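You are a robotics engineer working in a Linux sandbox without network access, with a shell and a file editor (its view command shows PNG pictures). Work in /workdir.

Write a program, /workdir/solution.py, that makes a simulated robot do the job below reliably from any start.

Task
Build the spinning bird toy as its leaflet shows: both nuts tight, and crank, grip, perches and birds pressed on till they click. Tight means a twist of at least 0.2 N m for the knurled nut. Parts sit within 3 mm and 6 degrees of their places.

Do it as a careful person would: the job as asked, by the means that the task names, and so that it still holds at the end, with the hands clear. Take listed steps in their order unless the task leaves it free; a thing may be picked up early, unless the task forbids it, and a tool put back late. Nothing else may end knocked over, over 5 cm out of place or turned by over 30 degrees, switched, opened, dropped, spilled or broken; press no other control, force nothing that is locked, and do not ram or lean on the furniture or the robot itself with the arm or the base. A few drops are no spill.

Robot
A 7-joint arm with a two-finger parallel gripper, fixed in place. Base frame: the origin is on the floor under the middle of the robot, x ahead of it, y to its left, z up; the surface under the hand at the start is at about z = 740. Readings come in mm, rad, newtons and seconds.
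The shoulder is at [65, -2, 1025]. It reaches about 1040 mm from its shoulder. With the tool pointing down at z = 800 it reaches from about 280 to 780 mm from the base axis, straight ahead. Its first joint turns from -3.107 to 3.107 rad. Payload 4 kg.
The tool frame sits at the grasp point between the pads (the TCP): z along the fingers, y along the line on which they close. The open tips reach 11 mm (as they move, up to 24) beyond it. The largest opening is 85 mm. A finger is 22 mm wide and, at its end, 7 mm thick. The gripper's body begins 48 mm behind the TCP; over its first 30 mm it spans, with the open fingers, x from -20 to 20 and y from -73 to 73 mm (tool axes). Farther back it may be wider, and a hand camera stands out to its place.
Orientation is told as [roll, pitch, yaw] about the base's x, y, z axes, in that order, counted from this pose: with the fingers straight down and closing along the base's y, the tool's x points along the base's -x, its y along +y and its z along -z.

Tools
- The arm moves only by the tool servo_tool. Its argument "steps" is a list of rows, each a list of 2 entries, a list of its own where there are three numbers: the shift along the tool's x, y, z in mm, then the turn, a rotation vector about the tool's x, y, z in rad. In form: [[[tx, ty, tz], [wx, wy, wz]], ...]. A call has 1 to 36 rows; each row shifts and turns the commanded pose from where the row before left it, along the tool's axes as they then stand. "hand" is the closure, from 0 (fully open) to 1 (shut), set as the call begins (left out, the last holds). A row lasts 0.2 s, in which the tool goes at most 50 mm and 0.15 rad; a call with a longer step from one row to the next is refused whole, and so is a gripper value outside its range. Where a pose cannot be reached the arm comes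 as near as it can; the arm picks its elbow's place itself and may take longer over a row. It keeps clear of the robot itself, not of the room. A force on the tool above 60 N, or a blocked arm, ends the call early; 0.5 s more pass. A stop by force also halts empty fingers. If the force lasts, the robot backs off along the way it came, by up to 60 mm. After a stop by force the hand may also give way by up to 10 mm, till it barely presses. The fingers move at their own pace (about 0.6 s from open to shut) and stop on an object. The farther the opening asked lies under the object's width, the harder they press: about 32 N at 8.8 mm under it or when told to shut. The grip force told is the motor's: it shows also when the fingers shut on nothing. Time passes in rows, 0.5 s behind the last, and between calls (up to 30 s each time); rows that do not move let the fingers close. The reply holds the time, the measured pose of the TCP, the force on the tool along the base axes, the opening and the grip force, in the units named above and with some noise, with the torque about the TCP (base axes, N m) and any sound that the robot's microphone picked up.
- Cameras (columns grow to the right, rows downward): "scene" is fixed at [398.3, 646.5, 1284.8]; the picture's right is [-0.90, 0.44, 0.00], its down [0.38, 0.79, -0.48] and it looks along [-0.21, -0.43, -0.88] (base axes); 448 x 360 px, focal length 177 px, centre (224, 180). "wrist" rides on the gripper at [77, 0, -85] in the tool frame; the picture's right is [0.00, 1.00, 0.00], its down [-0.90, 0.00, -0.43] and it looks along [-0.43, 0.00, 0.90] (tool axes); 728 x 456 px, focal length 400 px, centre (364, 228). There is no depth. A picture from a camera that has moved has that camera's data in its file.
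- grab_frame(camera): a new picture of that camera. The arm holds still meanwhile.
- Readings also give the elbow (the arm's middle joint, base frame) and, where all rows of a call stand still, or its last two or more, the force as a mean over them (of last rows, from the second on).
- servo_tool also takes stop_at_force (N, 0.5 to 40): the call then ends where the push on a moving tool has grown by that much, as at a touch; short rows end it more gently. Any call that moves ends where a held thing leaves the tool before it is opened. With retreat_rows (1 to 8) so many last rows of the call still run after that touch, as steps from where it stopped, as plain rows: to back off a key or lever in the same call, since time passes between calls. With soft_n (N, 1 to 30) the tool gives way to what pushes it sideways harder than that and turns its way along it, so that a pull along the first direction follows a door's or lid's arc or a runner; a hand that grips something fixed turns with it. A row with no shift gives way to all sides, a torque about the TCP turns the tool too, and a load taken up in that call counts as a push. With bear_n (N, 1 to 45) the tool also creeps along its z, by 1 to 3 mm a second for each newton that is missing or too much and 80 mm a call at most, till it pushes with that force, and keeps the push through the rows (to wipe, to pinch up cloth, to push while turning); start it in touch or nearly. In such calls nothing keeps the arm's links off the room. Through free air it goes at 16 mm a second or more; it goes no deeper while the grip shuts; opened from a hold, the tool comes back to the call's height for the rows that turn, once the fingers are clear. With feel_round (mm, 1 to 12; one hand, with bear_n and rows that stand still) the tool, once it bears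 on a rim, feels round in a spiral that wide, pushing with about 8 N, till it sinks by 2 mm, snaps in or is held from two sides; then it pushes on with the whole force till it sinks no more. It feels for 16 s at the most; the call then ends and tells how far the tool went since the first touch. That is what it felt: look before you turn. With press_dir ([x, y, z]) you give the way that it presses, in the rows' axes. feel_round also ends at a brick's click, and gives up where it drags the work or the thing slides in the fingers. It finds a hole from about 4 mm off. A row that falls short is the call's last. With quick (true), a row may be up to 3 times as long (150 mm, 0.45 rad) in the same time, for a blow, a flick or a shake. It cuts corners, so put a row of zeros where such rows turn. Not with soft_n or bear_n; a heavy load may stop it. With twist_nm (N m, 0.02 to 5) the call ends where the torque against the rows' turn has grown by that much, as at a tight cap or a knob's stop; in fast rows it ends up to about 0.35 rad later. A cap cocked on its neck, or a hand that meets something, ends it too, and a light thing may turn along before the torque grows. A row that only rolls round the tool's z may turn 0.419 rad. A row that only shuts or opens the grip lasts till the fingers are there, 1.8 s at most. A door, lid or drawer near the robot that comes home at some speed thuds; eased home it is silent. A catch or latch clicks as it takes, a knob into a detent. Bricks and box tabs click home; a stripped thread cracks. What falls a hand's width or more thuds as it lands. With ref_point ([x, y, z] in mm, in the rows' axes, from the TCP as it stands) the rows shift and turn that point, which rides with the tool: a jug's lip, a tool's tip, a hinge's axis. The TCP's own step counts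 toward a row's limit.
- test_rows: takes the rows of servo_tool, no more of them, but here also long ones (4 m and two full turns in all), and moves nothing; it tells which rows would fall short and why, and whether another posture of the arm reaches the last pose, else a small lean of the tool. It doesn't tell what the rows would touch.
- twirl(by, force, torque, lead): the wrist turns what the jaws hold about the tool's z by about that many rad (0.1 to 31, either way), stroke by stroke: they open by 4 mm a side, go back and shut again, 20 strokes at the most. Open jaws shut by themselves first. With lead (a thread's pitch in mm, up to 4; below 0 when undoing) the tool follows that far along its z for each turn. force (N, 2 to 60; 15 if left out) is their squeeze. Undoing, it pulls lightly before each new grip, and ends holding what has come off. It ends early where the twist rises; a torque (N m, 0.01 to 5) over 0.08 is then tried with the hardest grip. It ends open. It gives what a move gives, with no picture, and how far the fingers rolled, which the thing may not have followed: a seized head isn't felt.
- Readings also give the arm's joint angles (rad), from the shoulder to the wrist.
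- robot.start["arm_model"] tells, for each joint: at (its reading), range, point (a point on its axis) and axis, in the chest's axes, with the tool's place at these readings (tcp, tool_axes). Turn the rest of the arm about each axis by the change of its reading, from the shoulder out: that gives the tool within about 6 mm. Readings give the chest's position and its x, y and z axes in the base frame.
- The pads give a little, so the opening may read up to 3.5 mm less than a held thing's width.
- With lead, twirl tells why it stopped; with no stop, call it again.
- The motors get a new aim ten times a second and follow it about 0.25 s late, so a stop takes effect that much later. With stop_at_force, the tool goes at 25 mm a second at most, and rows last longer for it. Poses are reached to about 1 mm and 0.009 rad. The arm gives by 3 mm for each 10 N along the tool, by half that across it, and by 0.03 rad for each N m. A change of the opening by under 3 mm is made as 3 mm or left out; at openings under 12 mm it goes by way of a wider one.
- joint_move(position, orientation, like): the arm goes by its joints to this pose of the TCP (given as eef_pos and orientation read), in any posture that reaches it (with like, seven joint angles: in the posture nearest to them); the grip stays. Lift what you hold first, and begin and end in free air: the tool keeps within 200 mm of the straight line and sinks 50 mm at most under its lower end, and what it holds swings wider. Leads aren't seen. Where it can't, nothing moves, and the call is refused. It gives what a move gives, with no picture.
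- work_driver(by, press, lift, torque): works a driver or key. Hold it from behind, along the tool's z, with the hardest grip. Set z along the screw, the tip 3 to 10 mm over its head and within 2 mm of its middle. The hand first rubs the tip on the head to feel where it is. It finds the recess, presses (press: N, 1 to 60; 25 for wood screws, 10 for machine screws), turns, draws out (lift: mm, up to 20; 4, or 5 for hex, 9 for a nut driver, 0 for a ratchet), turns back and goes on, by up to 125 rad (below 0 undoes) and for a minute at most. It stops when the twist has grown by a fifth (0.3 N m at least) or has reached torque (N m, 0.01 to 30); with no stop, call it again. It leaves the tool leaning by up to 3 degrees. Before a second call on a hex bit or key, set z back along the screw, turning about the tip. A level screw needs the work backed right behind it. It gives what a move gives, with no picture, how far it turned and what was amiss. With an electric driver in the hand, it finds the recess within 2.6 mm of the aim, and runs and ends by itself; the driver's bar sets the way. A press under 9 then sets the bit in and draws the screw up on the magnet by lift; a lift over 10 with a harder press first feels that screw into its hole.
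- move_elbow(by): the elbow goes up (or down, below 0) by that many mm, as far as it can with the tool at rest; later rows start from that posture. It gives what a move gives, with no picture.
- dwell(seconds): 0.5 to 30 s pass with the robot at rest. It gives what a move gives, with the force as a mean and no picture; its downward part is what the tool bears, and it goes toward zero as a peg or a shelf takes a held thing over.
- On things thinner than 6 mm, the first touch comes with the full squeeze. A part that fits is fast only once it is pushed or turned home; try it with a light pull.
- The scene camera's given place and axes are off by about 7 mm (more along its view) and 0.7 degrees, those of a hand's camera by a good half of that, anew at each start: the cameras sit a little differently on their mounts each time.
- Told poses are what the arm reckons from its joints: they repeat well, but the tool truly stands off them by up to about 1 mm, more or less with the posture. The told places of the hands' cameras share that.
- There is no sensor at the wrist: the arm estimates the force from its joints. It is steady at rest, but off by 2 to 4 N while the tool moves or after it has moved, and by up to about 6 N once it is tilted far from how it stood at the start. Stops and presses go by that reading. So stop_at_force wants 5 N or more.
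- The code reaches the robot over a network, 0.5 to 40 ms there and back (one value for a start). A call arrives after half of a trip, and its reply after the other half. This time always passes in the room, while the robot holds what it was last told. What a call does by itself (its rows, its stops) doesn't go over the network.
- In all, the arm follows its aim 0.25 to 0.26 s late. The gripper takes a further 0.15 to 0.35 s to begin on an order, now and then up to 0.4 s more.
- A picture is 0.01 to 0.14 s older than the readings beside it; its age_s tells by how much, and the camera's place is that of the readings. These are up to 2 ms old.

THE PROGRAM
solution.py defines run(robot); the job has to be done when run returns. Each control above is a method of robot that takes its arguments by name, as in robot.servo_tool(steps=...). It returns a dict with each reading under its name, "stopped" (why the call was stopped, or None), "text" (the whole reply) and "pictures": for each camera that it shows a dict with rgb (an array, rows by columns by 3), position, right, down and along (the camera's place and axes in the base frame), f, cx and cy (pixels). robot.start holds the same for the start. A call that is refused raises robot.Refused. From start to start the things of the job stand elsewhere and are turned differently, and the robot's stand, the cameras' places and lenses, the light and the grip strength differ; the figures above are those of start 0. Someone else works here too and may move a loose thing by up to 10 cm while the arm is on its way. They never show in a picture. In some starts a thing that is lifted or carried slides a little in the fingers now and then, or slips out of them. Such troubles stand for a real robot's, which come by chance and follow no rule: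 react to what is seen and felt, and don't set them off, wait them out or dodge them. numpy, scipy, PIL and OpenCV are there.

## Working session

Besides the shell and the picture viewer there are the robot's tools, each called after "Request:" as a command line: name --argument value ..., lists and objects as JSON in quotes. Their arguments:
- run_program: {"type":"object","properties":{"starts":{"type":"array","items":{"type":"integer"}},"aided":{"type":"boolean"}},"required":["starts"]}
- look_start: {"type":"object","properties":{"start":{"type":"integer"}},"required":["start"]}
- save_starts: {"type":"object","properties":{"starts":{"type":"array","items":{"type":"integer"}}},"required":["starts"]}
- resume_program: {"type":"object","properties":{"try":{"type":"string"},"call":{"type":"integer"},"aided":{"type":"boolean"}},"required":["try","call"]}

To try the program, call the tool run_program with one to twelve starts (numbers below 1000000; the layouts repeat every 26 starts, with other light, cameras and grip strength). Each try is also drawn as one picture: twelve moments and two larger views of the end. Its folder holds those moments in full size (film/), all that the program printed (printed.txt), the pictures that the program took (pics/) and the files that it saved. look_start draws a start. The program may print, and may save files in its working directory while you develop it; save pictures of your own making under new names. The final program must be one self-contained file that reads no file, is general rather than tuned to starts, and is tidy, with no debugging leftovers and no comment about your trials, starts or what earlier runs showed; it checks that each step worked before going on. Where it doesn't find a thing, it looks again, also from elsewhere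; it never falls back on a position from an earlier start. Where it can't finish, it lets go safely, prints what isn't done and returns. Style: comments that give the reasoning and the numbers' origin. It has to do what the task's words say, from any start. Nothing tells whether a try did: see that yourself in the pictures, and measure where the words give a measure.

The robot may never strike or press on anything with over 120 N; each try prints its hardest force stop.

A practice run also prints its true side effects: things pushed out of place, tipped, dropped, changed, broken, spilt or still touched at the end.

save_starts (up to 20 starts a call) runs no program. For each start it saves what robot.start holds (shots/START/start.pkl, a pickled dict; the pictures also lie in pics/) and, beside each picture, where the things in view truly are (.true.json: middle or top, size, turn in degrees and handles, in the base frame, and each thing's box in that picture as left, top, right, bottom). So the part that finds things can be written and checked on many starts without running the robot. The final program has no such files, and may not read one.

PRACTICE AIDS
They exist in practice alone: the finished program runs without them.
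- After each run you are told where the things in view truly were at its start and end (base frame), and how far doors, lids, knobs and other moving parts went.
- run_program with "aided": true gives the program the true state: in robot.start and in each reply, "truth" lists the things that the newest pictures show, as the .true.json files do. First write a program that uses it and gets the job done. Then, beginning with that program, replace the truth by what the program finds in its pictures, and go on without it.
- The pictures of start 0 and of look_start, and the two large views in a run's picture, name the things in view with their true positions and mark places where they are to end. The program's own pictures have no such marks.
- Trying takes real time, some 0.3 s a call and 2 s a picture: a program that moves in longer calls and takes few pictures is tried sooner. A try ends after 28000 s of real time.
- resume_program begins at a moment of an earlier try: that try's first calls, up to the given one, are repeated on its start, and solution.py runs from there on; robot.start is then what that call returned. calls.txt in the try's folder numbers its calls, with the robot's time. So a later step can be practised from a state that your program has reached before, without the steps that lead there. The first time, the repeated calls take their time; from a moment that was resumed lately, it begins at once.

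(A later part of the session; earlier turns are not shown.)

Request:
run_program --starts '[158,160,163,164,165,166,170,167,169,171,172,173]'

```text
start 158: the program ran to its end; ended at 1529 s after 1075 calls; force stops 0; side effects: none; picture: runs/021_start158/film.png
truly, at the start (base frame, mm): toy base middle [703.0, 246.0, 776.0], turned -130.0 degrees; green gear middle [239.0, 400.0, 768.0], turned 106.0 degrees; red gear middle [483.0, 361.0, 768.0], turned -100.0 degrees; yellow gear middle [431.0, 598.0, 768.0], turned -129.0 degrees; blue gear middle [327.0, 523.0, 768.0], turned -86.0 degrees; gear bridge middle [549.0, 139.0, 761.0], turned -45.0 degrees; knurled nut middle [552.0, 502.0, 751.0], turned 130.0 degrees; knurled nut middle [538.0, 554.0, 747.0], turned 37.0 degrees; green crank middle [445.0, 124.0, 757.0], turned 57.0 degrees; crank grip middle [763.0, 48.0, 758.0], turned 153.0 degrees; red perch middle [835.0, 128.0, 805.0], turned -45.0 degrees; red bird middle [631.0, -78.0, 751.0], turned -31.0 degrees; yellow perch middle [782.0, 75.0, 787.0], turned -45.0 degrees; yellow bird middle [772.0, -152.0, 759.0], turned -17.0 degrees; blue perch middle [918.0, -19.0, 757.0], turned -85.0 degrees; blue bird middle [557.0, 66.0, 759.0], turned -51.0 degrees
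truly, at the end (base frame, mm): toy base middle [619.0, 268.0, 778.0], turned -71.0 degrees; green gear middle [593.0, 341.0, 790.0], turned 63.0 degrees; red gear middle [612.0, 288.0, 790.0], turned -28.0 degrees; yellow gear middle [628.0, 242.0, 790.0], turned -156.0 degrees; blue gear middle [644.0, 196.0, 790.0], turned -62.0 degrees; gear bridge middle [620.0, 267.0, 789.0], turned -71.0 degrees; knurled nut middle [659.0, 149.0, 800.0], turned 101.0 degrees; knurled nut middle [578.0, 387.0, 800.0], turned -32.0 degrees; green crank middle [602.0, 351.0, 815.0], turned 48.0 degrees; crank grip middle [612.0, 362.0, 832.0], turned 109.0 degrees; red perch middle [612.0, 288.0, 854.0], turned -43.0 degrees; red bird middle [616.0, 289.0, 915.0], turned -162.0 degrees; yellow perch middle [628.0, 242.0, 837.0], turned -43.0 degrees; yellow bird middle [631.0, 243.0, 880.0], turned -163.0 degrees; blue bird middle [648.0, 196.0, 845.0], turned -176.0 degrees; grey work board middle [609.0, 199.0, 751.0], turned -45.0 degrees
truly, parts that move: laundry light switch turns from -7 (shut) to 7 (open) degrees: 7 at the start, 7 to 7 on the way, 7 at the end
done

start 160: the program ran to its end; ended at 1171 s after 733 calls; force stops 0; side effects: none; picture: runs/021_start160/film.png
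truly, at the start (base frame, mm): toy base middle [554.0, 324.0, 778.0], turned 153.0 degrees; green gear middle [363.0, 449.0, 768.0], turned 105.0 degrees; red gear middle [248.0, 322.0, 768.0], turned -57.0 degrees; yellow gear middle [222.0, 562.0, 768.0], turned -125.0 degrees; blue gear middle [408.0, 600.0, 764.0], turned -129.0 degrees; gear bridge middle [442.0, 186.0, 761.0], turned -44.0 degrees; knurled nut middle [198.0, 437.0, 757.0], turned -15.0 degrees; knurled nut middle [390.0, 303.0, 757.0], turned -91.0 degrees; green crank middle [781.0, -7.0, 758.0], turned 98.0 degrees; red perch middle [729.0, 179.0, 805.0], turned -44.0 degrees; red bird middle [586.0, 15.0, 759.0], turned 14.0 degrees; yellow perch middle [676.0, 125.0, 787.0], turned -44.0 degrees; yellow bird middle [823.0, 120.0, 759.0], turned -104.0 degrees; blue perch middle [663.0, 91.0, 757.0], turned 15.0 degrees; blue bird middle [866.0, 39.0, 759.0], turned -57.0 degrees; folded blue shorts middle [-23.0, 747.0, 764.0], turned -44.0 degrees
truly, at the end (base frame, mm): toy base middle [555.0, 324.0, 778.0], turned 153.0 degrees; green gear middle [624.0, 288.0, 790.0], turned 61.0 degrees; red gear middle [574.0, 314.0, 790.0], turned -129.0 degrees; yellow gear middle [530.0, 337.0, 790.0], turned 152.0 degrees; blue gear middle [487.0, 360.0, 790.0], turned -132.0 degrees; gear bridge middle [556.0, 324.0, 789.0], turned 152.0 degrees; knurled nut middle [443.0, 382.0, 800.0], turned -118.0 degrees; red perch middle [574.0, 314.0, 854.0], turned -45.0 degrees; red bird middle [570.0, 312.0, 915.0], turned 32.0 degrees; yellow bird middle [527.0, 335.0, 880.0], turned 33.0 degrees; blue bird middle [484.0, 357.0, 845.0], turned 47.0 degrees; grey work board middle [502.0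, 247.0, 751.0], turned -44.0 degrees; bird toy leaflet middle [792.0, 427.0, 873.0], turned -34.0 degrees
done

start 163: the program ran to its end; ended at 1516 s after 997 calls; force stops 0; side effects: none; picture: runs/021_start163/film.png
truly, at the start (base frame, mm): toy base middle [541.0, 337.0, 778.0], turned -46.0 degrees; green gear middle [195.0, 630.0, 765.0], turned 103.0 degrees; red gear middle [314.0, 562.0, 768.0], turned 130.0 degrees; yellow gear middle [464.0, 533.0, 768.0], turned -28.0 degrees; blue gear middle [125.0, 519.0, 768.0], turned 162.0 degrees; gear bridge middle [447.0, 247.0, 761.0], turned -46.0 degrees; knurled nut middle [322.0, 667.0, 757.0], turned -95.0 degrees; green crank middle [800.0, 12.0, 758.0], turned 41.0 degrees; crank grip middle [731.0, 91.0, 758.0], turned 177.0 degrees; red perch middle [733.0, 230.0, 805.0], turned -46.0 degrees; red bird middle [667.0, 138.0, 759.0], turned -46.0 degrees; yellow perch middle [679.0, 178.0, 787.0], turned -46.0 degrees; yellow bird middle [670.0, 357.0, 759.0], turned -42.0 degrees; blue bird middle [646.0, 59.0, 759.0], turned 74.0 degrees
truly, at the end (base frame, mm): toy base middle [541.0, 337.0, 778.0], turned -46.0 degrees; green gear middle [487.0, 394.0, 790.0], turned 67.0 degrees; red gear middle [527.0, 353.0, 790.0], turned 29.0 degrees; gear bridge middle [541.0, 337.0, 789.0], turned -46.0 degrees; knurled nut middle [454.0, 428.0, 800.0], turned -174.0 degrees; green crank middle [497.0, 403.0, 815.0], turned 44.0 degrees; crank grip middle [508.0, 413.0, 832.0], turned 120.0 degrees; red perch middle [527.0, 353.0, 854.0], turned 25.0 degrees; red bird middle [524.0, 350.0, 915.0], turned 42.0 degrees; yellow bird middle [557.0, 315.0, 880.0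], turned 29.0 degrees; grey work board middle [509.0, 306.0, 751.0], turned -46.0 degrees; bird toy leaflet middle [753.0, 544.0, 873.0], turned -35.0 degrees
done

start 164: the program ran to its end; ended at 1385 s after 900 calls; force stops 0; side effects: none; picture: runs/021_start164/film.png
truly, at the start (base frame, mm): toy base middle [675.0, 334.0, 778.0], turned -72.0 degrees; green gear middle [248.0, 487.0, 768.0], turned -165.0 degrees; red gear middle [329.0, 341.0, 768.0], turned 50.0 degrees; yellow gear middle [492.0, 588.0, 764.0], turned 104.0 degrees; blue gear middle [395.0, 389.0, 768.0], turned -122.0 degrees; gear bridge middle [497.0, 195.0, 761.0], turned -45.0 degrees; knurled nut middle [464.0, 348.0, 757.0], turned -113.0 degrees; knurled nut middle [402.0, 632.0, 757.0], turned -128.0 degrees; green crank middle [593.0, 183.0, 758.0], turned -146.0 degrees; red perch middle [784.0, 184.0, 805.0], turned -45.0 degrees; red bird middle [654.0, -86.0, 756.0], turned 146.0 degrees; yellow perch middle [730.0, 131.0, 787.0], turned -45.0 degrees; yellow bird middle [585.0, 33.0, 759.0], turned 151.0 degrees; blue perch middle [738.0, -83.0, 757.0], turned 35.0 degrees; blue bird middle [727.0, -26.0, 759.0], turned -69.0 degrees
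truly, at the end (base frame, mm): toy base middle [559.0, 379.0, 778.0], turned -56.0 degrees; green gear middle [515.0, 444.0, 790.0], turned 144.0 degrees; red gear middle [547.0, 397.0, 790.0], turned 79.0 degrees; yellow gear middle [574.0, 356.0, 790.0], turned 126.0 degrees; blue gear middle [601.0, 316.0, 790.0], turned -105.0 degrees; gear bridge middle [558.0, 380.0, 789.0], turned -57.0 degrees; knurled nut middle [489.0, 484.0, 800.0], turned -147.0 degrees; knurled nut middle [628.0, 274.0, 800.0], turned 149.0 degrees; green crank middle [521.0, 456.0, 815.0], turned 62.0 degrees; crank grip middle [528.0, 469.0, 832.0], turned -174.0 degrees; red perch middle [547.0, 397.0, 854.0], turned -20.0 degrees; red bird middle [550.0, 399.0, 915.0], turned -147.0 degrees; yellow perch middle [574.0, 356.0, 837.0], turned -44.0 degrees; yellow bird middle [578.0, 357.0, 880.0], turned -163.0 degrees; blue bird middle [605.0, 317.0, 845.0], turned -163.0 degrees; grey work board middle [557.0, 255.0, 751.0], turned -45.0 degrees
done

start 165: the program ran to its end; ended at 1742 s after 1468 calls; force stops 0; side effects: none; picture: runs/021_start165/film.png
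truly, at the start (base frame, mm): toy base middle [535.0, 337.0, 778.0], turned -45.0 degrees; green gear middle [133.0, 516.0, 768.0], turned -63.0 degrees; red gear middle [313.0, 398.0, 768.0], turned -142.0 degrees; yellow gear middle [274.0, 667.0, 768.0], turned -76.0 degrees; blue gear middle [306.0, 528.0, 768.0], turned -97.0 degrees; gear bridge middle [443.0, 245.0, 761.0], turned -45.0 degrees; knurled nut middle [426.0, 643.0, 747.0], turned -139.0 degrees; knurled nut middle [503.0, 498.0, 757.0], turned 56.0 degrees; green crank middle [741.0, 290.0, 758.0], turned -150.0 degrees; crank grip middle [377.0, 167.0, 752.0], turned -137.0 degrees; red perch middle [729.0, 234.0, 805.0], turned -45.0 degrees; red bird middle [902.0, 190.0, 749.0], turned -103.0 degrees; yellow perch middle [676.0, 181.0, 787.0], turned -45.0 degrees; blue perch middle [684.0, 251.0, 757.0], turned -46.0 degrees; blue bird middle [743.0, -43.0, 759.0], turned -84.0 degrees; grey work board middle [503.0, 305.0, 751.0], turned -45.0 degrees
truly, at the end (base frame, mm): toy base middle [535.0, 336.0, 778.0], turned -45.0 degrees; green gear middle [479.0, 391.0, 790.0], turned -91.0 degrees; red gear middle [520.0, 352.0, 790.0], turned 123.0 degrees; yellow gear middle [554.0, 317.0, 790.0], turned -170.0 degrees; gear bridge middle [535.0, 337.0, 789.0], turned -45.0 degrees; knurled nut middle [446.0, 426.0, 800.0], turned 38.0 degrees; green crank middle [489.0, 400.0, 815.0], turned 45.0 degrees; crank grip middle [499.0, 411.0, 832.0], turned -69.0 degrees; red perch middle [520.0, 352.0, 854.0], turned -176.0 degrees; red bird middle [902.0, 190.0, 749.0], turned -103.0 degrees; yellow perch middle [554.0, 317.0, 837.0], turned -11.0 degrees; yellow bird middle [785.0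, 34.0, 759.0], turned 126.0 degrees
Trouble('the blue bird is nowhere to be seen')

start 166: the program ran to its end; ended at 1522 s after 935 calls; force stops 0; side effects: none; picture: runs/021_start166/film.png
truly, at the start (base frame, mm): toy base middle [570.0, 374.0, 778.0], turned -48.0 degrees; green gear middle [520.0, 644.0, 765.0], turned -163.0 degrees; red gear middle [281.0, 429.0, 768.0], turned 70.0 degrees; yellow gear middle [318.0, 667.0, 768.0], turned -158.0 degrees; blue gear middle [383.0, 477.0, 768.0], turned -50.0 degrees; gear bridge middle [474.0, 287.0, 761.0], turned -48.0 degrees; knurled nut middle [291.0, 580.0, 757.0], turned 26.0 degrees; knurled nut middle [521.0, 541.0, 757.0], turned 56.0 degrees; crank grip middle [694.0, 178.0, 758.0], turned 14.0 degrees; red perch middle [759.0, 262.0, 805.0], turned -48.0 degrees; red bird middle [825.0, 106.0, 759.0], turned 118.0 degrees; yellow perch middle [704.0, 211.0, 787.0], turned -48.0 degrees; yellow bird middle [742.0, 36.0, 759.0], turned 144.0 degrees; blue bird middle [650.0, 402.0, 759.0], turned 96.0 degrees
truly, at the end (base frame, mm): toy base middle [570.0, 374.0, 778.0], turned -48.0 degrees; green gear middle [517.0, 431.0, 790.0], turned 175.0 degrees; red gear middle [556.0, 390.0, 790.0], turned -2.0 degrees; yellow gear middle [588.0, 353.0, 790.0], turned -168.0 degrees; blue gear middle [621.0, 317.0, 790.0], turned -123.0 degrees; gear bridge middle [570.0, 374.0, 789.0], turned -48.0 degrees; knurled nut middle [485.0, 467.0, 800.0], turned -13.0 degrees; knurled nut middle [654.0, 280.0, 800.0], turned 14.0 degrees; green crank middle [525.0, 442.0, 815.0], turned 55.0 degrees; crank grip middle [534.0, 454.0, 832.0], turned 163.0 degrees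; red perch middle [556.0, 390.0, 854.0], turned 178.0 degrees; red bird middle [559.0, 392.0, 915.0], turned -153.0 degrees; yellow perch middle [588.0, 353.0, 837.0], turned -34.0 degrees; yellow bird middle [592.0, 355.0, 880.0], turned -153.0 degrees; blue bird middle [625.0, 318.0, 845.0], turned -167.0 degrees; grey work board middle [537.0, 344.0, 751.0], turned -48.0 degrees
done

start 170: the program ran to its end; ended at 1258 s after 816 calls; force stops 0; side effects: none; picture: runs/021_start170/film.png
truly, at the start (base frame, mm): toy base middle [597.0, 301.0, 778.0], turned -36.0 degrees; green gear middle [155.0, 507.0, 768.0], turned 63.0 degrees; red gear middle [267.0, 418.0, 768.0], turned 136.0 degrees; yellow gear middle [419.0, 405.0, 768.0], turned 55.0 degrees; blue gear middle [567.0, 539.0, 758.0], turned 102.0 degrees; gear bridge middle [465.0, 230.0, 761.0], turned -47.0 degrees; knurled nut middle [346.0, 608.0, 757.0], turned -129.0 degrees; knurled nut middle [282.0, 659.0, 751.0], turned 99.0 degrees; green crank middle [494.0, 57.0, 751.0], turned -54.0 degrees; crank grip middle [541.0, 224.0, 758.0], turned 100.0 degrees; red perch middle [751.0, 209.0, 805.0], turned -47.0 degrees; red bird middle [764.0, 1.0, 759.0], turned -74.0 degrees; yellow perch middle [696.0, 158.0, 787.0], turned -47.0 degrees; yellow bird middle [817.0, 239.0, 751.0], turned 138.0 degrees; blue perch middle [648.0, 66.0, 757.0], turned 40.0 degrees; blue bird middle [900.0, 142.0, 755.0], turned 96.0 degrees
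truly, at the end (base frame, mm): toy base middle [597.0, 301.0, 778.0], turned -35.0 degrees; green gear middle [534.0, 346.0, 790.0], turned 10.0 degrees; red gear middle [580.0, 313.0, 790.0], turned 69.0 degrees; yellow gear middle [620.0, 285.0, 790.0], turned 24.0 degrees; blue gear middle [660.0, 256.0, 790.0], turned 40.0 degrees; gear bridge middle [598.0, 300.0, 789.0], turned -36.0 degrees; knurled nut middle [495.0, 374.0, 800.0], turned -165.0 degrees; knurled nut middle [700.0, 228.0, 800.0], turned -68.0 degrees; green crank middle [524.0, 338.0, 815.0], turned -141.0 degrees; crank grip middle [512.0, 328.0, 832.0], turned -110.0 degrees; red perch middle [580.0, 313.0, 854.0], turned 149.0 degrees; red bird middle [584.0, 315.0, 915.0], turned -156.0 degrees; yellow perch middle [620.0, 285.0, 837.0], turned -67.0 degrees; yellow bird middle [624.0, 285.0, 880.0], turned -171.0 degrees; blue perch middle [660.0, 256.0, 819.0], turned -111.0 degrees; blue bird middle [664.0, 257.0, 845.0], turned -171.0 degrees
done

start 167: the program ran to its end; ended at 1339 s after 875 calls; force stops 0; side effects: none; picture: runs/021_start167/film.png
truly, at the start (base frame, mm): toy base middle [513.0, 417.0, 778.0], turned 168.0 degrees; green gear middle [232.0, 432.0, 768.0], turned 168.0 degrees; yellow gear middle [206.0, 646.0, 768.0], turned 85.0 degrees; blue gear middle [294.0, 568.0, 768.0], turned -44.0 degrees; gear bridge middle [395.0, 291.0, 761.0], turned -47.0 degrees; green crank middle [399.0, 155.0, 754.0], turned -122.0 degrees; crank grip middle [748.0, 48.0, 758.0], turned 93.0 degrees; red perch middle [681.0, 272.0, 805.0], turned -47.0 degrees; red bird middle [546.0, 46.0, 759.0], turned 46.0 degrees; yellow perch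 middle [627.0, 221.0, 787.0], turned -47.0 degrees; blue perch middle [588.0, -20.0, 757.0], turned -6.0 degrees; blue bird middle [720.0, 101.0, 759.0], turned 150.0 degrees
truly, at the end (base frame, mm): toy base middle [513.0, 417.0, 778.0], turned 168.0 degrees; green gear middle [589.0, 400.0, 790.0], turned 150.0 degrees; red gear middle [533.0, 412.0, 790.0], turned 57.0 degrees; yellow gear middle [486.0, 423.0, 790.0], turned -40.0 degrees; blue gear middle [438.0, 433.0, 790.0], turned -117.0 degrees; gear bridge middle [513.0, 416.0, 789.0], turned 168.0 degrees; knurled nut middle [389.0, 443.0, 800.0], turned 87.0 degrees; knurled nut middle [636.0, 390.0, 800.0], turned 50.0 degrees; green crank middle [597.0, 410.0, 815.0], turned 48.0 degrees; crank grip middle [608.0, 421.0, 832.0], turned 120.0 degrees; red perch middle [533.0, 412.0, 854.0], turned -48.0 degrees; red bird middle [532.0, 409.0, 915.0], turned 63.0 degrees; yellow perch middle [486.0, 423.0, 837.0], turned -56.0 degrees; yellow bird middle [483.0, 420.0, 880.0], turned 48.0 degrees; blue perch middle [438.0, 433.0, 819.0], turned 123.0 degrees; blue bird middle [435.0, 430.0, 845.0], turned 47.0 degrees
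done

start 169: the program ran to its end; ended at 1199 s after 757 calls; force stops 0; side effects: none; picture: runs/021_start169/film.png
truly, at the start (base frame, mm): toy base middle [594.0, -157.0, 778.0], turned 104.0 degrees; green gear middle [626.0, 227.0, 768.0], turned -41.0 degrees; red gear middle [637.0, 121.0, 768.0], turned 78.0 degrees; yellow gear middle [479.0, 199.0, 768.0], turned 163.0 degrees; blue gear middle [395.0, 223.0, 768.0], turned 88.0 degrees; gear bridge middle [392.0, -181.0, 761.0], turned -92.0 degrees; knurled nut middle [455.0, -17.0, 757.0], turned 120.0 degrees; knurled nut middle [467.0, 63.0, 757.0], turned 118.0 degrees; green crank middle [621.0, -506.0, 758.0], turned 127.0 degrees; red perch middle [579.0, -398.0, 805.0], turned -92.0 degrees; red bird middle [442.0, -332.0, 759.0], turned 71.0 degrees; yellow perch middle [504.0, -395.0, 787.0], turned -92.0 degrees; yellow bird middle [474.0, -191.0, 759.0], turned 16.0 degrees; blue perch middle [428.0, -433.0, 757.0], turned 35.0 degrees; blue bird middle [312.0, -237.0, 759.0], turned 21.0 degrees; grey work board middle [477.0, -184.0, 751.0], turned -92.0 degrees
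truly, at the end (base frame, mm): toy base middle [595.0, -157.0, 778.0], turned 105.0 degrees; green gear middle [614.0, -233.0, 790.0], turned -99.0 degrees; red gear middle [600.0, -178.0, 790.0], turned 0.0 degrees; yellow gear middle [588.0, -130.0, 790.0], turned 74.0 degrees; blue gear middle [576.0, -83.0, 790.0], turned -31.0 degrees; gear bridge middle [595.0, -158.0, 789.0], turned 104.0 degrees; knurled nut middle [563.0, -35.0, 800.0], turned 88.0 degrees; green crank middle [626.0, -237.0, 815.0], turned -17.0 degrees; red perch middle [600.0, -178.0, 854.0], turned -96.0 degrees; red bird middle [597.0, -181.0, 915.0], turned 43.0 degrees; yellow perch middle [588.0, -130.0, 837.0], turned -107.0 degrees; yellow bird middle [584.0, -129.0, 880.0], turned -16.0 degrees; blue perch middle [576.0, -83.0, 819.0], turned 89.0 degrees; blue bird middle [572.0, -85.0, 845.0], turned 29.0 degrees; bird toy leaflet middle [825.0, -75.0, 873.0], turned -88.0 degrees; grey work board middle [477.0, -184.0, 751.0], turned -92.0 degrees
done

start 171: the program ran to its end; ended at 1215 s after 768 calls; force stops 0; side effects: none; picture: runs/021_start171/film.png
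truly, at the start (base frame, mm): toy base middle [453.0, 294.0, 778.0], turned 127.0 degrees; green gear middle [126.0, 477.0, 768.0], turned 146.0 degrees; red gear middle [199.0, 371.0, 768.0], turned 142.0 degrees; yellow gear middle [427.0, 602.0, 758.0], turned -173.0 degrees; blue gear middle [290.0, 434.0, 768.0], turned 64.0 degrees; gear bridge middle [407.0, 209.0, 761.0], turned -45.0 degrees; knurled nut middle [197.0, 600.0, 757.0], turned 99.0 degrees; knurled nut middle [291.0, 655.0, 757.0], turned 20.0 degrees; green crank middle [640.0, -92.0, 758.0], turned -45.0 degrees; crank grip middle [569.0, -93.0, 748.0], turned -125.0 degrees; red perch middle [694.0, 199.0, 805.0], turned -45.0 degrees; red bird middle [774.0, 79.0, 759.0], turned 124.0 degrees; yellow perch middle [641.0, 146.0, 787.0], turned -45.0 degrees; yellow bird middle [526.0, 79.0, 759.0], turned 47.0 degrees; blue perch middle [716.0, 132.0, 757.0], turned 99.0 degrees; blue bird middle [785.0, 189.0, 759.0], turned -136.0 degrees
truly, at the end (base frame, mm): toy base middle [453.0, 294.0, 778.0], turned 127.0 degrees; green gear middle [499.0, 232.0, 790.0], turned 83.0 degrees; red gear middle [465.0, 278.0, 790.0], turned 52.0 degrees; yellow gear middle [436.0, 317.0, 790.0], turned 157.0 degrees; blue gear middle [406.0, 355.0, 790.0], turned 112.0 degrees; gear bridge middle [452.0, 294.0, 789.0], turned 127.0 degrees; knurled nut middle [376.0, 394.0, 800.0], turned 101.0 degrees; red perch middle [465.0, 278.0, 854.0], turned -32.0 degrees; red bird middle [462.0, 276.0, 915.0], turned 23.0 degrees; yellow perch middle [436.0, 317.0, 837.0], turned -33.0 degrees; yellow bird middle [433.0, 314.0, 880.0], turned 37.0 degrees; blue perch middle [406.0, 355.0, 819.0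], turned 112.0 degrees; blue bird middle [403.0, 353.0, 845.0], turned 37.0 degrees; grey work board middle [467.0, 269.0, 751.0], turned -45.0 degrees; bird toy leaflet middle [728.0, 491.0, 873.0], turned -53.0 degrees
done

start 172: the program ran to its end; ended at 279 s after 270 calls; force stops 0; side effects: none; picture: runs/021_start172/film.png
truly, at the start (base frame, mm): toy base middle [491.0, -112.0, 778.0], turned -92.0 degrees; green gear middle [409.0, 98.0, 768.0], turned 74.0 degrees; red gear middle [553.0, 86.0, 768.0], turned -102.0 degrees; yellow gear middle [683.0, -5.0, 758.0], turned -43.0 degrees; blue gear middle [672.0, 192.0, 764.0], turned 179.0 degrees; gear bridge middle [412.0, -159.0, 761.0], turned -88.0 degrees; knurled nut middle [587.0, 213.0, 757.0], turned -52.0 degrees; knurled nut middle [512.0, 163.0, 757.0], turned 165.0 degrees; green crank middle [489.0, -453.0, 758.0], turned -69.0 degrees; crank grip middle [321.0, -482.0, 748.0], turned -148.0 degrees; red perch middle [615.0, -362.0, 805.0], turned -88.0 degrees; red bird middle [366.0, -281.0, 759.0], turned -46.0 degrees; yellow perch middle [540.0, -364.0, 787.0], turned -88.0 degrees; yellow bird middle [432.0, -524.0, 759.0], turned 88.0 degrees; blue perch middle [574.0, -260.0, 757.0], turned 86.0 degrees; blue bird middle [507.0, -377.0, 759.0], turned 94.0 degrees
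truly, at the end (base frame, mm): toy base middle [491.0, -112.0, 778.0], turned -92.0 degrees; green gear middle [494.0, -34.0, 790.0], turned 66.0 degrees; red gear middle [492.0, -91.0, 790.0], turned 164.0 degrees; yellow gear middle [491.0, -140.0, 790.0], turned -62.0 degrees; blue gear middle [490.0, -188.0, 790.0], turned -167.0 degrees; gear bridge middle [416.0, -159.0, 761.0], turned -90.0 degrees; knurled nut middle [587.0, 213.0, 757.0], turned -52.0 degrees; knurled nut middle [512.0, 163.0, 757.0], turned 165.0 degrees; red perch middle [615.0, -362.0, 805.0], turned -88.0 degrees; red bird middle [366.0, -281.0, 759.0], turned -46.0 degrees; yellow perch middle [540.0, -364.0, 787.0], turned -88.0 degrees; yellow bird middle [432.0, -524.0, 759.0], turned 88.0 degrees; grey work board middle [497.0, -156.0, 751.0], turned -88.0 degrees
Trouble('there is no way to put the bridge down')

start 173: the program ran to its end; ended at 1296 s after 833 calls; force stops 0; side effects: none; picture: runs/021_start173/film.png
truly, at the start (base frame, mm): toy base middle [583.0, -246.0, 776.0], turned 3.0 degrees; green gear middle [435.0, 204.0, 766.0], turned -91.0 degrees; red gear middle [481.0, -59.0, 768.0], turned -96.0 degrees; yellow gear middle [349.0, 189.0, 768.0], turned -1.0 degrees; blue gear middle [629.0, 84.0, 768.0], turned 69.0 degrees; gear bridge middle [386.0, -240.0, 761.0], turned -90.0 degrees; knurled nut middle [467.0, 67.0, 757.0], turned -146.0 degrees; knurled nut middle [633.0, -120.0, 757.0], turned -76.0 degrees; green crank middle [629.0, -467.0, 758.0], turned -44.0 degrees; crank grip middle [600.0, -398.0, 758.0], turned -109.0 degrees; red perch middle [581.0, -450.0, 805.0], turned -90.0 degrees; red bird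 middle [389.0, -659.0, 759.0], turned -145.0 degrees; yellow perch middle [506.0, -450.0, 787.0], turned -90.0 degrees; yellow bird middle [647.0, -531.0, 752.0], turned 84.0 degrees; blue perch middle [387.0, -423.0, 757.0], turned 125.0 degrees; blue bird middle [646.0, -614.0, 753.0], turned -129.0 degrees
truly, at the end (base frame, mm): toy base middle [583.0, -245.0, 776.0], turned 2.0 degrees; green gear middle [506.0, -248.0, 790.0], turned -152.0 degrees; red gear middle [562.0, -246.0, 789.0], turned -104.0 degrees; gear bridge middle [584.0, -245.0, 787.0], turned 2.0 degrees; knurled nut middle [458.0, -250.0, 800.0], turned -167.0 degrees; green crank middle [516.0, -257.0, 814.0], turned -41.0 degrees; red perch middle [563.0, -246.0, 852.0], turned -62.0 degrees; red bird middle [568.0, -248.0, 913.0], turned 151.0 degrees; yellow perch middle [612.0, -244.0, 834.0], turned -74.0 degrees; yellow bird middle [609.0, -242.0, 878.0], turned -29.0 degrees; blue bird middle [657.0, -241.0, 842.0], turned -12.0 degrees; grey work board middle [471.0, -240.0, 751.0], turned -90.0 degrees; bird toy leaflet middle [841.0, -249.0, 873.0], turned -90.0 degrees
done
```

```bash
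cd /workdir; ls runs | tail -15; for s in 165 172; do echo == $s; tail -30 runs/021_start$s/log.txt | cut -c1-220; done; wc -l src/*.py
```

```text
019_start144
019_start149
020_start131
021_start158
021_start160
021_start163
021_start164
021_start165
021_start166
021_start167
021_start169
021_start170
021_start171
021_start172
021_start173
== 165
1471 down pos [-0.6 -0.2 -1.4] F [-1.6  1.2 -0.3] w 0.0  []
1472 press pos [-0.1  0.  -2.3] F [-1.2  0.9  0.1] w 0.0  []
1483 inspect blue bird q0.13 at [589 281 844] d [-0.3 -0.1 -0.9] [ -0.   -0.3 115.2] tilt 0.2 pics [210, 211] 
1483 TROUBLE the blue bird is not on its pin None
1491 measure blue bird q0.03 at [575 293 793] d [-21.5  -1.  -30.3] [ 53.4 132.5 100.3] tilt 109.8 pics [212, 213] 
1491 TROUBLE there is no place to look from None
1495 untwist [-0.16  0.54 -0.52  2.23  0.53 -0.29 -0.24]
1503 untwisted True [ 0.38 -0.1  -0.06  2.05 -0.02  0.49  0.02]
1534 TROUBLE the blue bird is nowhere to be seen None
1548 measure base q0.74 at [535 336 778] d [0.3 0.1 0.2] [-0.1  0.1 -0. ] tilt 0.1 pics [232, 233, 234] 
1568 candidate yellow bird q0.58 at [783  37 759] d [0. 0. 0.] [0. 0. 0.] tilt 87.4 pics [243, 242, 241] 
1568 candidate red bird q0.63 at [900 186 748] d [0. 0. 0.] [0. 0. 0.] tilt 86.2 pics [243, 242, 240] 
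1568 candidate red bird q0.70 at [900 186 747] d [0. 0. 0.] [0. 0. 0.] tilt 86.0 pics [243, 242] 
1602 TROUBLE the blue bird is nowhere to be seen None
1635 TROUBLE the blue bird is nowhere to be seen None
1651 measure base q0.74 at [535 336 778] d [-0.4  0.  -0.1] [0. 0. 0.] tilt 0.1 pics [280, 281, 282] 
1670 candidate yellow bird q0.57 at [782  36 759] d [0. 0. 0.] [0. 0. 0.] tilt 87.4 pics [291, 290, 289] 
1670 candidate red bird q0.61 at [900 186 748] d [0. 0. 0.] [0. 0. 0.] tilt 86.4 pics [291, 290, 288] 
1670 candidate red bird q0.69 at [900 186 747] d [0. 0. 0.] [0. 0. 0.] tilt 86.2 pics [291, 290] 
1670 candidate yellow bird q0.57 at [782  36 759] d [0. 0. 0.] [0. 0. 0.] tilt 87.4 pics [291, 290, 289] 
1704 TROUBLE the blue bird is nowhere to be seen None
1738 TROUBLE the blue bird is nowhere to be seen None
Traceback (most recent call last):
  File "solution.py", line 2447, in dev_run
    b.persist(b.mount,b.kit[n])
    ~~~~~~~~~^^^^^^^^^^^^^^^^^^
  File "solution.py", line 2362, in persist
    raise Trouble(str(last))
<run_path>.Trouble: the blue bird is nowhere to be seen
END Trouble('the blue bird is nowhere to be seen') 1742.2
== 172
219 measure bridge q0.69 at [ 412 -159  761] d [ 0.4 -0.4  0.1] [ 0. -0. -0.] tilt 0.0 pics [53, 54, 55] 
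219 plan bridge 20 []
219 awkward bridge 30 False
244 pregrasp bridge q0.85 at [ 412 -159  761] d [-0.3  0.2 -0. ] [-0.1 -0.5 -0. ] tilt 0.5 pics [56] 
248 closed bridge 34.8 [0.65 0.  ] [ 0.5 -1.2  0.3]
248 hold bridge q0.91 at [ 411 -158  761] d [-0.6  0.2 -0.5] [0.6 0.1 1.3] tilt 0.8 pics [57] 
250 hold bridge q0.93 at [ 411 -158  787] d [-0. -0.  0.] [ 0.2  0.  -0.1] tilt 1.0 pics [58] 
250 TROUBLE there is no way to put the bridge down None
251 hold bridge q0.85 at [ 412 -158  813] d [-0.1 -0.   0.1] [ 0.1 -0.1 -0. ] tilt 1.1 pics [59] 
251 TROUBLE there is no way to put the bridge down None
252 hold bridge q0.88 at [ 412 -159  839] d [-0.   0.   0.1] [ 0.1 -0.  -0. ] tilt 1.3 pics [60] 
252 TROUBLE there is no way to put the bridge down None
253 hold bridge q0.86 at [ 411 -158  865] d [-0.  -0.   0.1] [ 0.1 -0.1 -0. ] tilt 1.4 pics [61] 
253 TROUBLE there is no way to put the bridge down None
254 hold bridge q0.85 at [ 412 -158  892] d [ 0.1  0.  -0.1] [0.  0.1 0. ] tilt 1.4 pics [62] 
254 TROUBLE there is no way to put the bridge down None
256 hold bridge q0.88 at [ 412 -159  918] d [ 0.1  0.  -0.1] [0.  0.1 0. ] tilt 1.4 pics [63] 
256 TROUBLE there is no way to put the bridge down None
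257 hold bridge q0.89 at [ 412 -159  944] d [-0.  0.  0.] [-0. -0.  0.] tilt 1.4 pics [64] 
257 TROUBLE there is no way to put the bridge down None
Traceback (most recent call last):
  File "solution.py", line 2447, in dev_run
    b.persist(b.mount,b.kit[n])
    ~~~~~~~~~^^^^^^^^^^^^^^^^^^
  File "solution.py", line 2362, in persist
    raise Trouble(str(last))
<run_path>.Trouble: there is no way to put the bridge down
258 hold bridge q0.90 at [ 412 -160  969] d [-0.  0.  0.] [-0. -0.  0.] tilt 1.3 pics [65] 
While getting clear: there is no way to put the bridge down.
END Trouble('there is no way to put the bridge down') 278.9
    93 src/p1_geom.py
   165 src/p2_parts.py
   205 src/p3_arm.py
   361 src/p4_vision.py
   174 src/p5_room.py
   357 src/p6_plan.py
   243 src/p7_find.py
   330 src/p8_observe.py
   459 src/p9_build.py
    11 src/p9z_run.py
  2398 total
```

```bash
cd /workdir; for d in runs/021_start*; do echo == $d; grep -E "TROUBLE|SLID|feel|mesh|aside|awkward|refused|END" $d/log.txt | cut -c1-200; done
```

```text
== runs/021_start158
221 feel pos [-1.2  0.2 -0.8] F [ 1.1 -1.7 -0.6] w 17.6 stopped in row 3: it sank and bears again, or is held from t ['the tool went since the first touch: [-1.4, -0.2, -15.1]']
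300 feel pos [-2.4 -2.2 -0.1] F [-3.2 -3.3  2.1] w 34.0 stopped in row 3: it sank and bears again, or is held from t ['the tool went since the first touch: [-2.6, -2.2, -3.9]']
1073 refused [ 1.88  0.87  0.67  2.18 -1.26 -0.26  0.05] would fall short: row 6, 7, 8 (row 6: joint 7 at its end (1 is at the shoulder); short by 12.0 mm and 0.087 rad; another posture of the arm rea
1216 TROUBLE the red perch is no longer where it was None
1224 awkward red perch 8 True
1284 feel pos [0.3 0.9 1.7] F [ 0.9 -3.7  0.4] w 14.4 stopped in row 3: it sank and bears again, or is held from t ['the tool went since the first touch: [-0.3, 0.5, -6.9]']
END done 1529.1
== runs/021_start160
END done 1170.6
== runs/021_start163
269 TROUBLE the arm stopped short (stopped in row 3: the held thing left the tool; the commanded pose is now the measured one) stopped in row 3: the held thing left the tool; the commanded pose is now
952 awkward blue perch 68 False
952 aside red perch
994 TROUBLE the red perch is no longer where it was None
1004 awkward blue perch 56 False
1004 aside red perch
1297 TROUBLE the arm stopped short (stopped in row 5: the held thing left the tool; the commanded pose is now the measured one) stopped in row 5: the held thing left the tool; the commanded pose is no
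1387 TROUBLE the arm stopped short (stopped in row 20: the held thing left the tool; the commanded pose is now the measured one) stopped in row 20: the held thing left the tool; the commanded pose is 
1432 TROUBLE the arm stopped short (stopped in row 17: the held thing left the tool; the commanded pose is now the measured one) stopped in row 17: the held thing left the tool; the commanded pose is 
END done 1515.9
== runs/021_start164
588 TROUBLE the arm stopped short (stopped in row 4: the held thing left the tool; the commanded pose is now the measured one) stopped in row 4: the held thing left the tool; the commanded pose is now
862 hold crank q0.81 at [524 454 834] d [-1.  -0.1  1.2] [ 0.1 -4.5  0.1] tilt 4.9 pics [108] tight 0.64 loose 0.81 SLID
892 awkward grip 151 True
928 TROUBLE the fingers missed the grip None
938 awkward grip 156 True
1082 feel pos [ 0.8 -3.2 -2.2] F [-0.2  1.4  0.7] w 14.4 stopped in row 3: it sank and bears again, or is held from t ['the tool went since the first touch: [0.9, -4.0, -9.5]']
1266 hold yellow bird q0.72 at [582  34 759] d [2.5 0.2 0.2] [ 0.6  1.1 -0.6] tilt 88.3 pics [166] tight 0.48 loose 0.72 SLID
END done 1384.8
== runs/021_start165
187 feel pos [-0.2 -0.2 -0.7] F [-0.2 -0.9 -0.3] w 17.6 stopped in row 3: it sank and bears again, or is held from t ['the tool went since the first touch: [-1.0, -0.8, -15.8]']
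207 TROUBLE the blue gear is no longer where it was None
252 feel pos [-0.4  0.  -0.6] F [ 1.   0.1 -0.7] w 17.6 stopped in row 3: it sank and bears again, or is held from t ['the tool went since the first touch: [-0.5, -0.5, -15.5]']
554 TROUBLE the arm stopped short (stopped in row 6: the held thing left the tool; the commanded pose is now the measured one) stopped in row 6: the held thing left the tool; the commanded pose is now
915 TROUBLE the arm stopped short (stopped in row 9: the held thing left the tool; the commanded pose is now the measured one) stopped in row 9: the held thing left the tool; the commanded pose is now
997 awkward blue perch 91 True
1033 TROUBLE the fingers missed the blue perch None
1042 awkward blue perch 111 True
1077 TROUBLE the fingers missed the blue perch None
1086 awkward blue perch 111 True
1122 TROUBLE the fingers missed the blue perch None
1132 refused [ 1.6   0.53  0.61  2.12  1.15  0.43 -2.67] would fall short: row 21, 22 (row 21: joint 6, 7 at its end (1 is at the shoulder); short by 11.0 mm and 0.14 rad; another posture of the arm r
1163 awkward blue perch 108 False
1163 aside red perch
1296 feel pos [0.3 0.9 0.1] F [-1.9 -0.5  1.8] w 14.5 stopped in row 3: it sank and bears again, or is held from t ['the tool went since the first touch: [0.2, 0.4, -7.1]']
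1383 TROUBLE the arm stopped short (stopped in row 4: the held thing left the tool; the commanded pose is now the measured one) stopped in row 4: the held thing left the tool; the commanded pose is no
1466 hold blue bird q0.52 at [589 281 862] d [-0.6  3.1  1.2] [-3.9 -0.4  3.9] tilt 5.3 pics [208] tight 0.34 loose 0.52 SLID
1483 TROUBLE the blue bird is not on its pin None
1491 TROUBLE there is no place to look from None
1534 TROUBLE the blue bird is nowhere to be seen None
1602 TROUBLE the blue bird is nowhere to be seen None
1635 TROUBLE the blue bird is nowhere to be seen None
1704 TROUBLE the blue bird is nowhere to be seen None
1738 TROUBLE the blue bird is nowhere to be seen None
END Trouble('the blue bird is nowhere to be seen') 1742.2
== runs/021_start166
697 awkward crank 114 True
734 TROUBLE the fingers missed the crank None
744 awkward crank 60 True
782 TROUBLE the fingers missed the crank None
804 awkward crank 39 False
804 aside red perch
880 awkward crank 46 True
916 hold crank q0.51 at [800 319 748] d [-2.2  0.6  1.9] [ 1.6  0.3 -1.4] tilt 85.5 pics [97] tight 0.32 loose 0.51 SLID
918 hold crank q0.84 at [801 316 769] d [ 3.7 -1.   2.7] [ 6.6 15.  -7. ] tilt 83.5 pics [98] tight 0.29 loose 0.84 SLID
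END done 1521.8
== runs/021_start167
898 TROUBLE the arm stopped short (stopped in row 22: the held thing left the tool; the commanded pose is now the measured one) stopped in row 22: the held thing left the tool; the commanded pose is n
956 feel pos [5.9 2.7 0.3] F [-2.1  2.3 -0.1] w 15.6 stopped in row 3: it sank and bears again, or is held from t ['the tool went since the first touch: [5.1, 2.0, -11.0]']
958 TROUBLE there is no way to the grip's place None
1303 hold red bird q0.72 at [532 413 931] d [-0.4  2.4 -0.8] [-2.6 -2.1  4.5] tilt 6.0 pics [180] tight 0.56 loose 0.72 SLID
END done 1338.6
== runs/021_start169
197 feel pos [ 0.2  0.4 -0.5] F [-0.9  1.1  3.1] w 17.7 stopped in row 3: it sank and bears again, or is held from t ['the tool went since the first touch: [-0.1, 0.4, -15.4]']
672 awkward crank 129 True
707 TROUBLE something is in the way at the crank None
714 awkward crank 131 True
END done 1199.0
== runs/021_start170
200 hold blue gear q0.85 at [658 256 813] d [-0.7 -0.1  0.2] [ 1.2  0.2 -3.5] tilt 0.2 pics [50] tight 0.51 loose 0.85 SLID
456 aside red perch
792 TROUBLE the arm stopped short (stopped in row 12: the held thing left the tool; the commanded pose is now the measured one) stopped in row 12: the held thing left the tool; the commanded pose is n
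902 hold grip q0.75 at [540 224 759] d [-0.2  0.4 -0.2] [-0.2 -3.4  0.2] tilt 86.7 pics [111] tight 0.60 loose 0.75 SLID
1068 awkward blue bird 42 True
1148 awkward yellow bird 50 True
END done 1258.2
== runs/021_start171
789 hold grip q0.75 at [571 -91 749] d [ 1.6  0.5 -2.1] [ -0.2 -25.6  -0. ] tilt 90.0 pics [89] tight 0.61 loose 0.75 SLID
END done 1215.1
== runs/021_start172
219 awkward bridge 30 False
250 TROUBLE there is no way to put the bridge down None
251 TROUBLE there is no way to put the bridge down None
252 TROUBLE there is no way to put the bridge down None
253 TROUBLE there is no way to put the bridge down None
254 TROUBLE there is no way to put the bridge down None
256 TROUBLE there is no way to put the bridge down None
257 TROUBLE there is no way to put the bridge down None
END Trouble('there is no way to put the bridge down') 278.9
== runs/021_start173
184 feel pos [-0.4 -0.3 -1. ] F [-1.5  0.2  0.1] w 17.9 stopped in row 3: it sank and bears again, or is held from t ['the tool went since the first touch: [-1.0, -0.3, -15.4]']
707 awkward crank 123 True
1071 awkward blue bird 35 True
1186 awkward yellow bird 73 True
END done 1295.6
```

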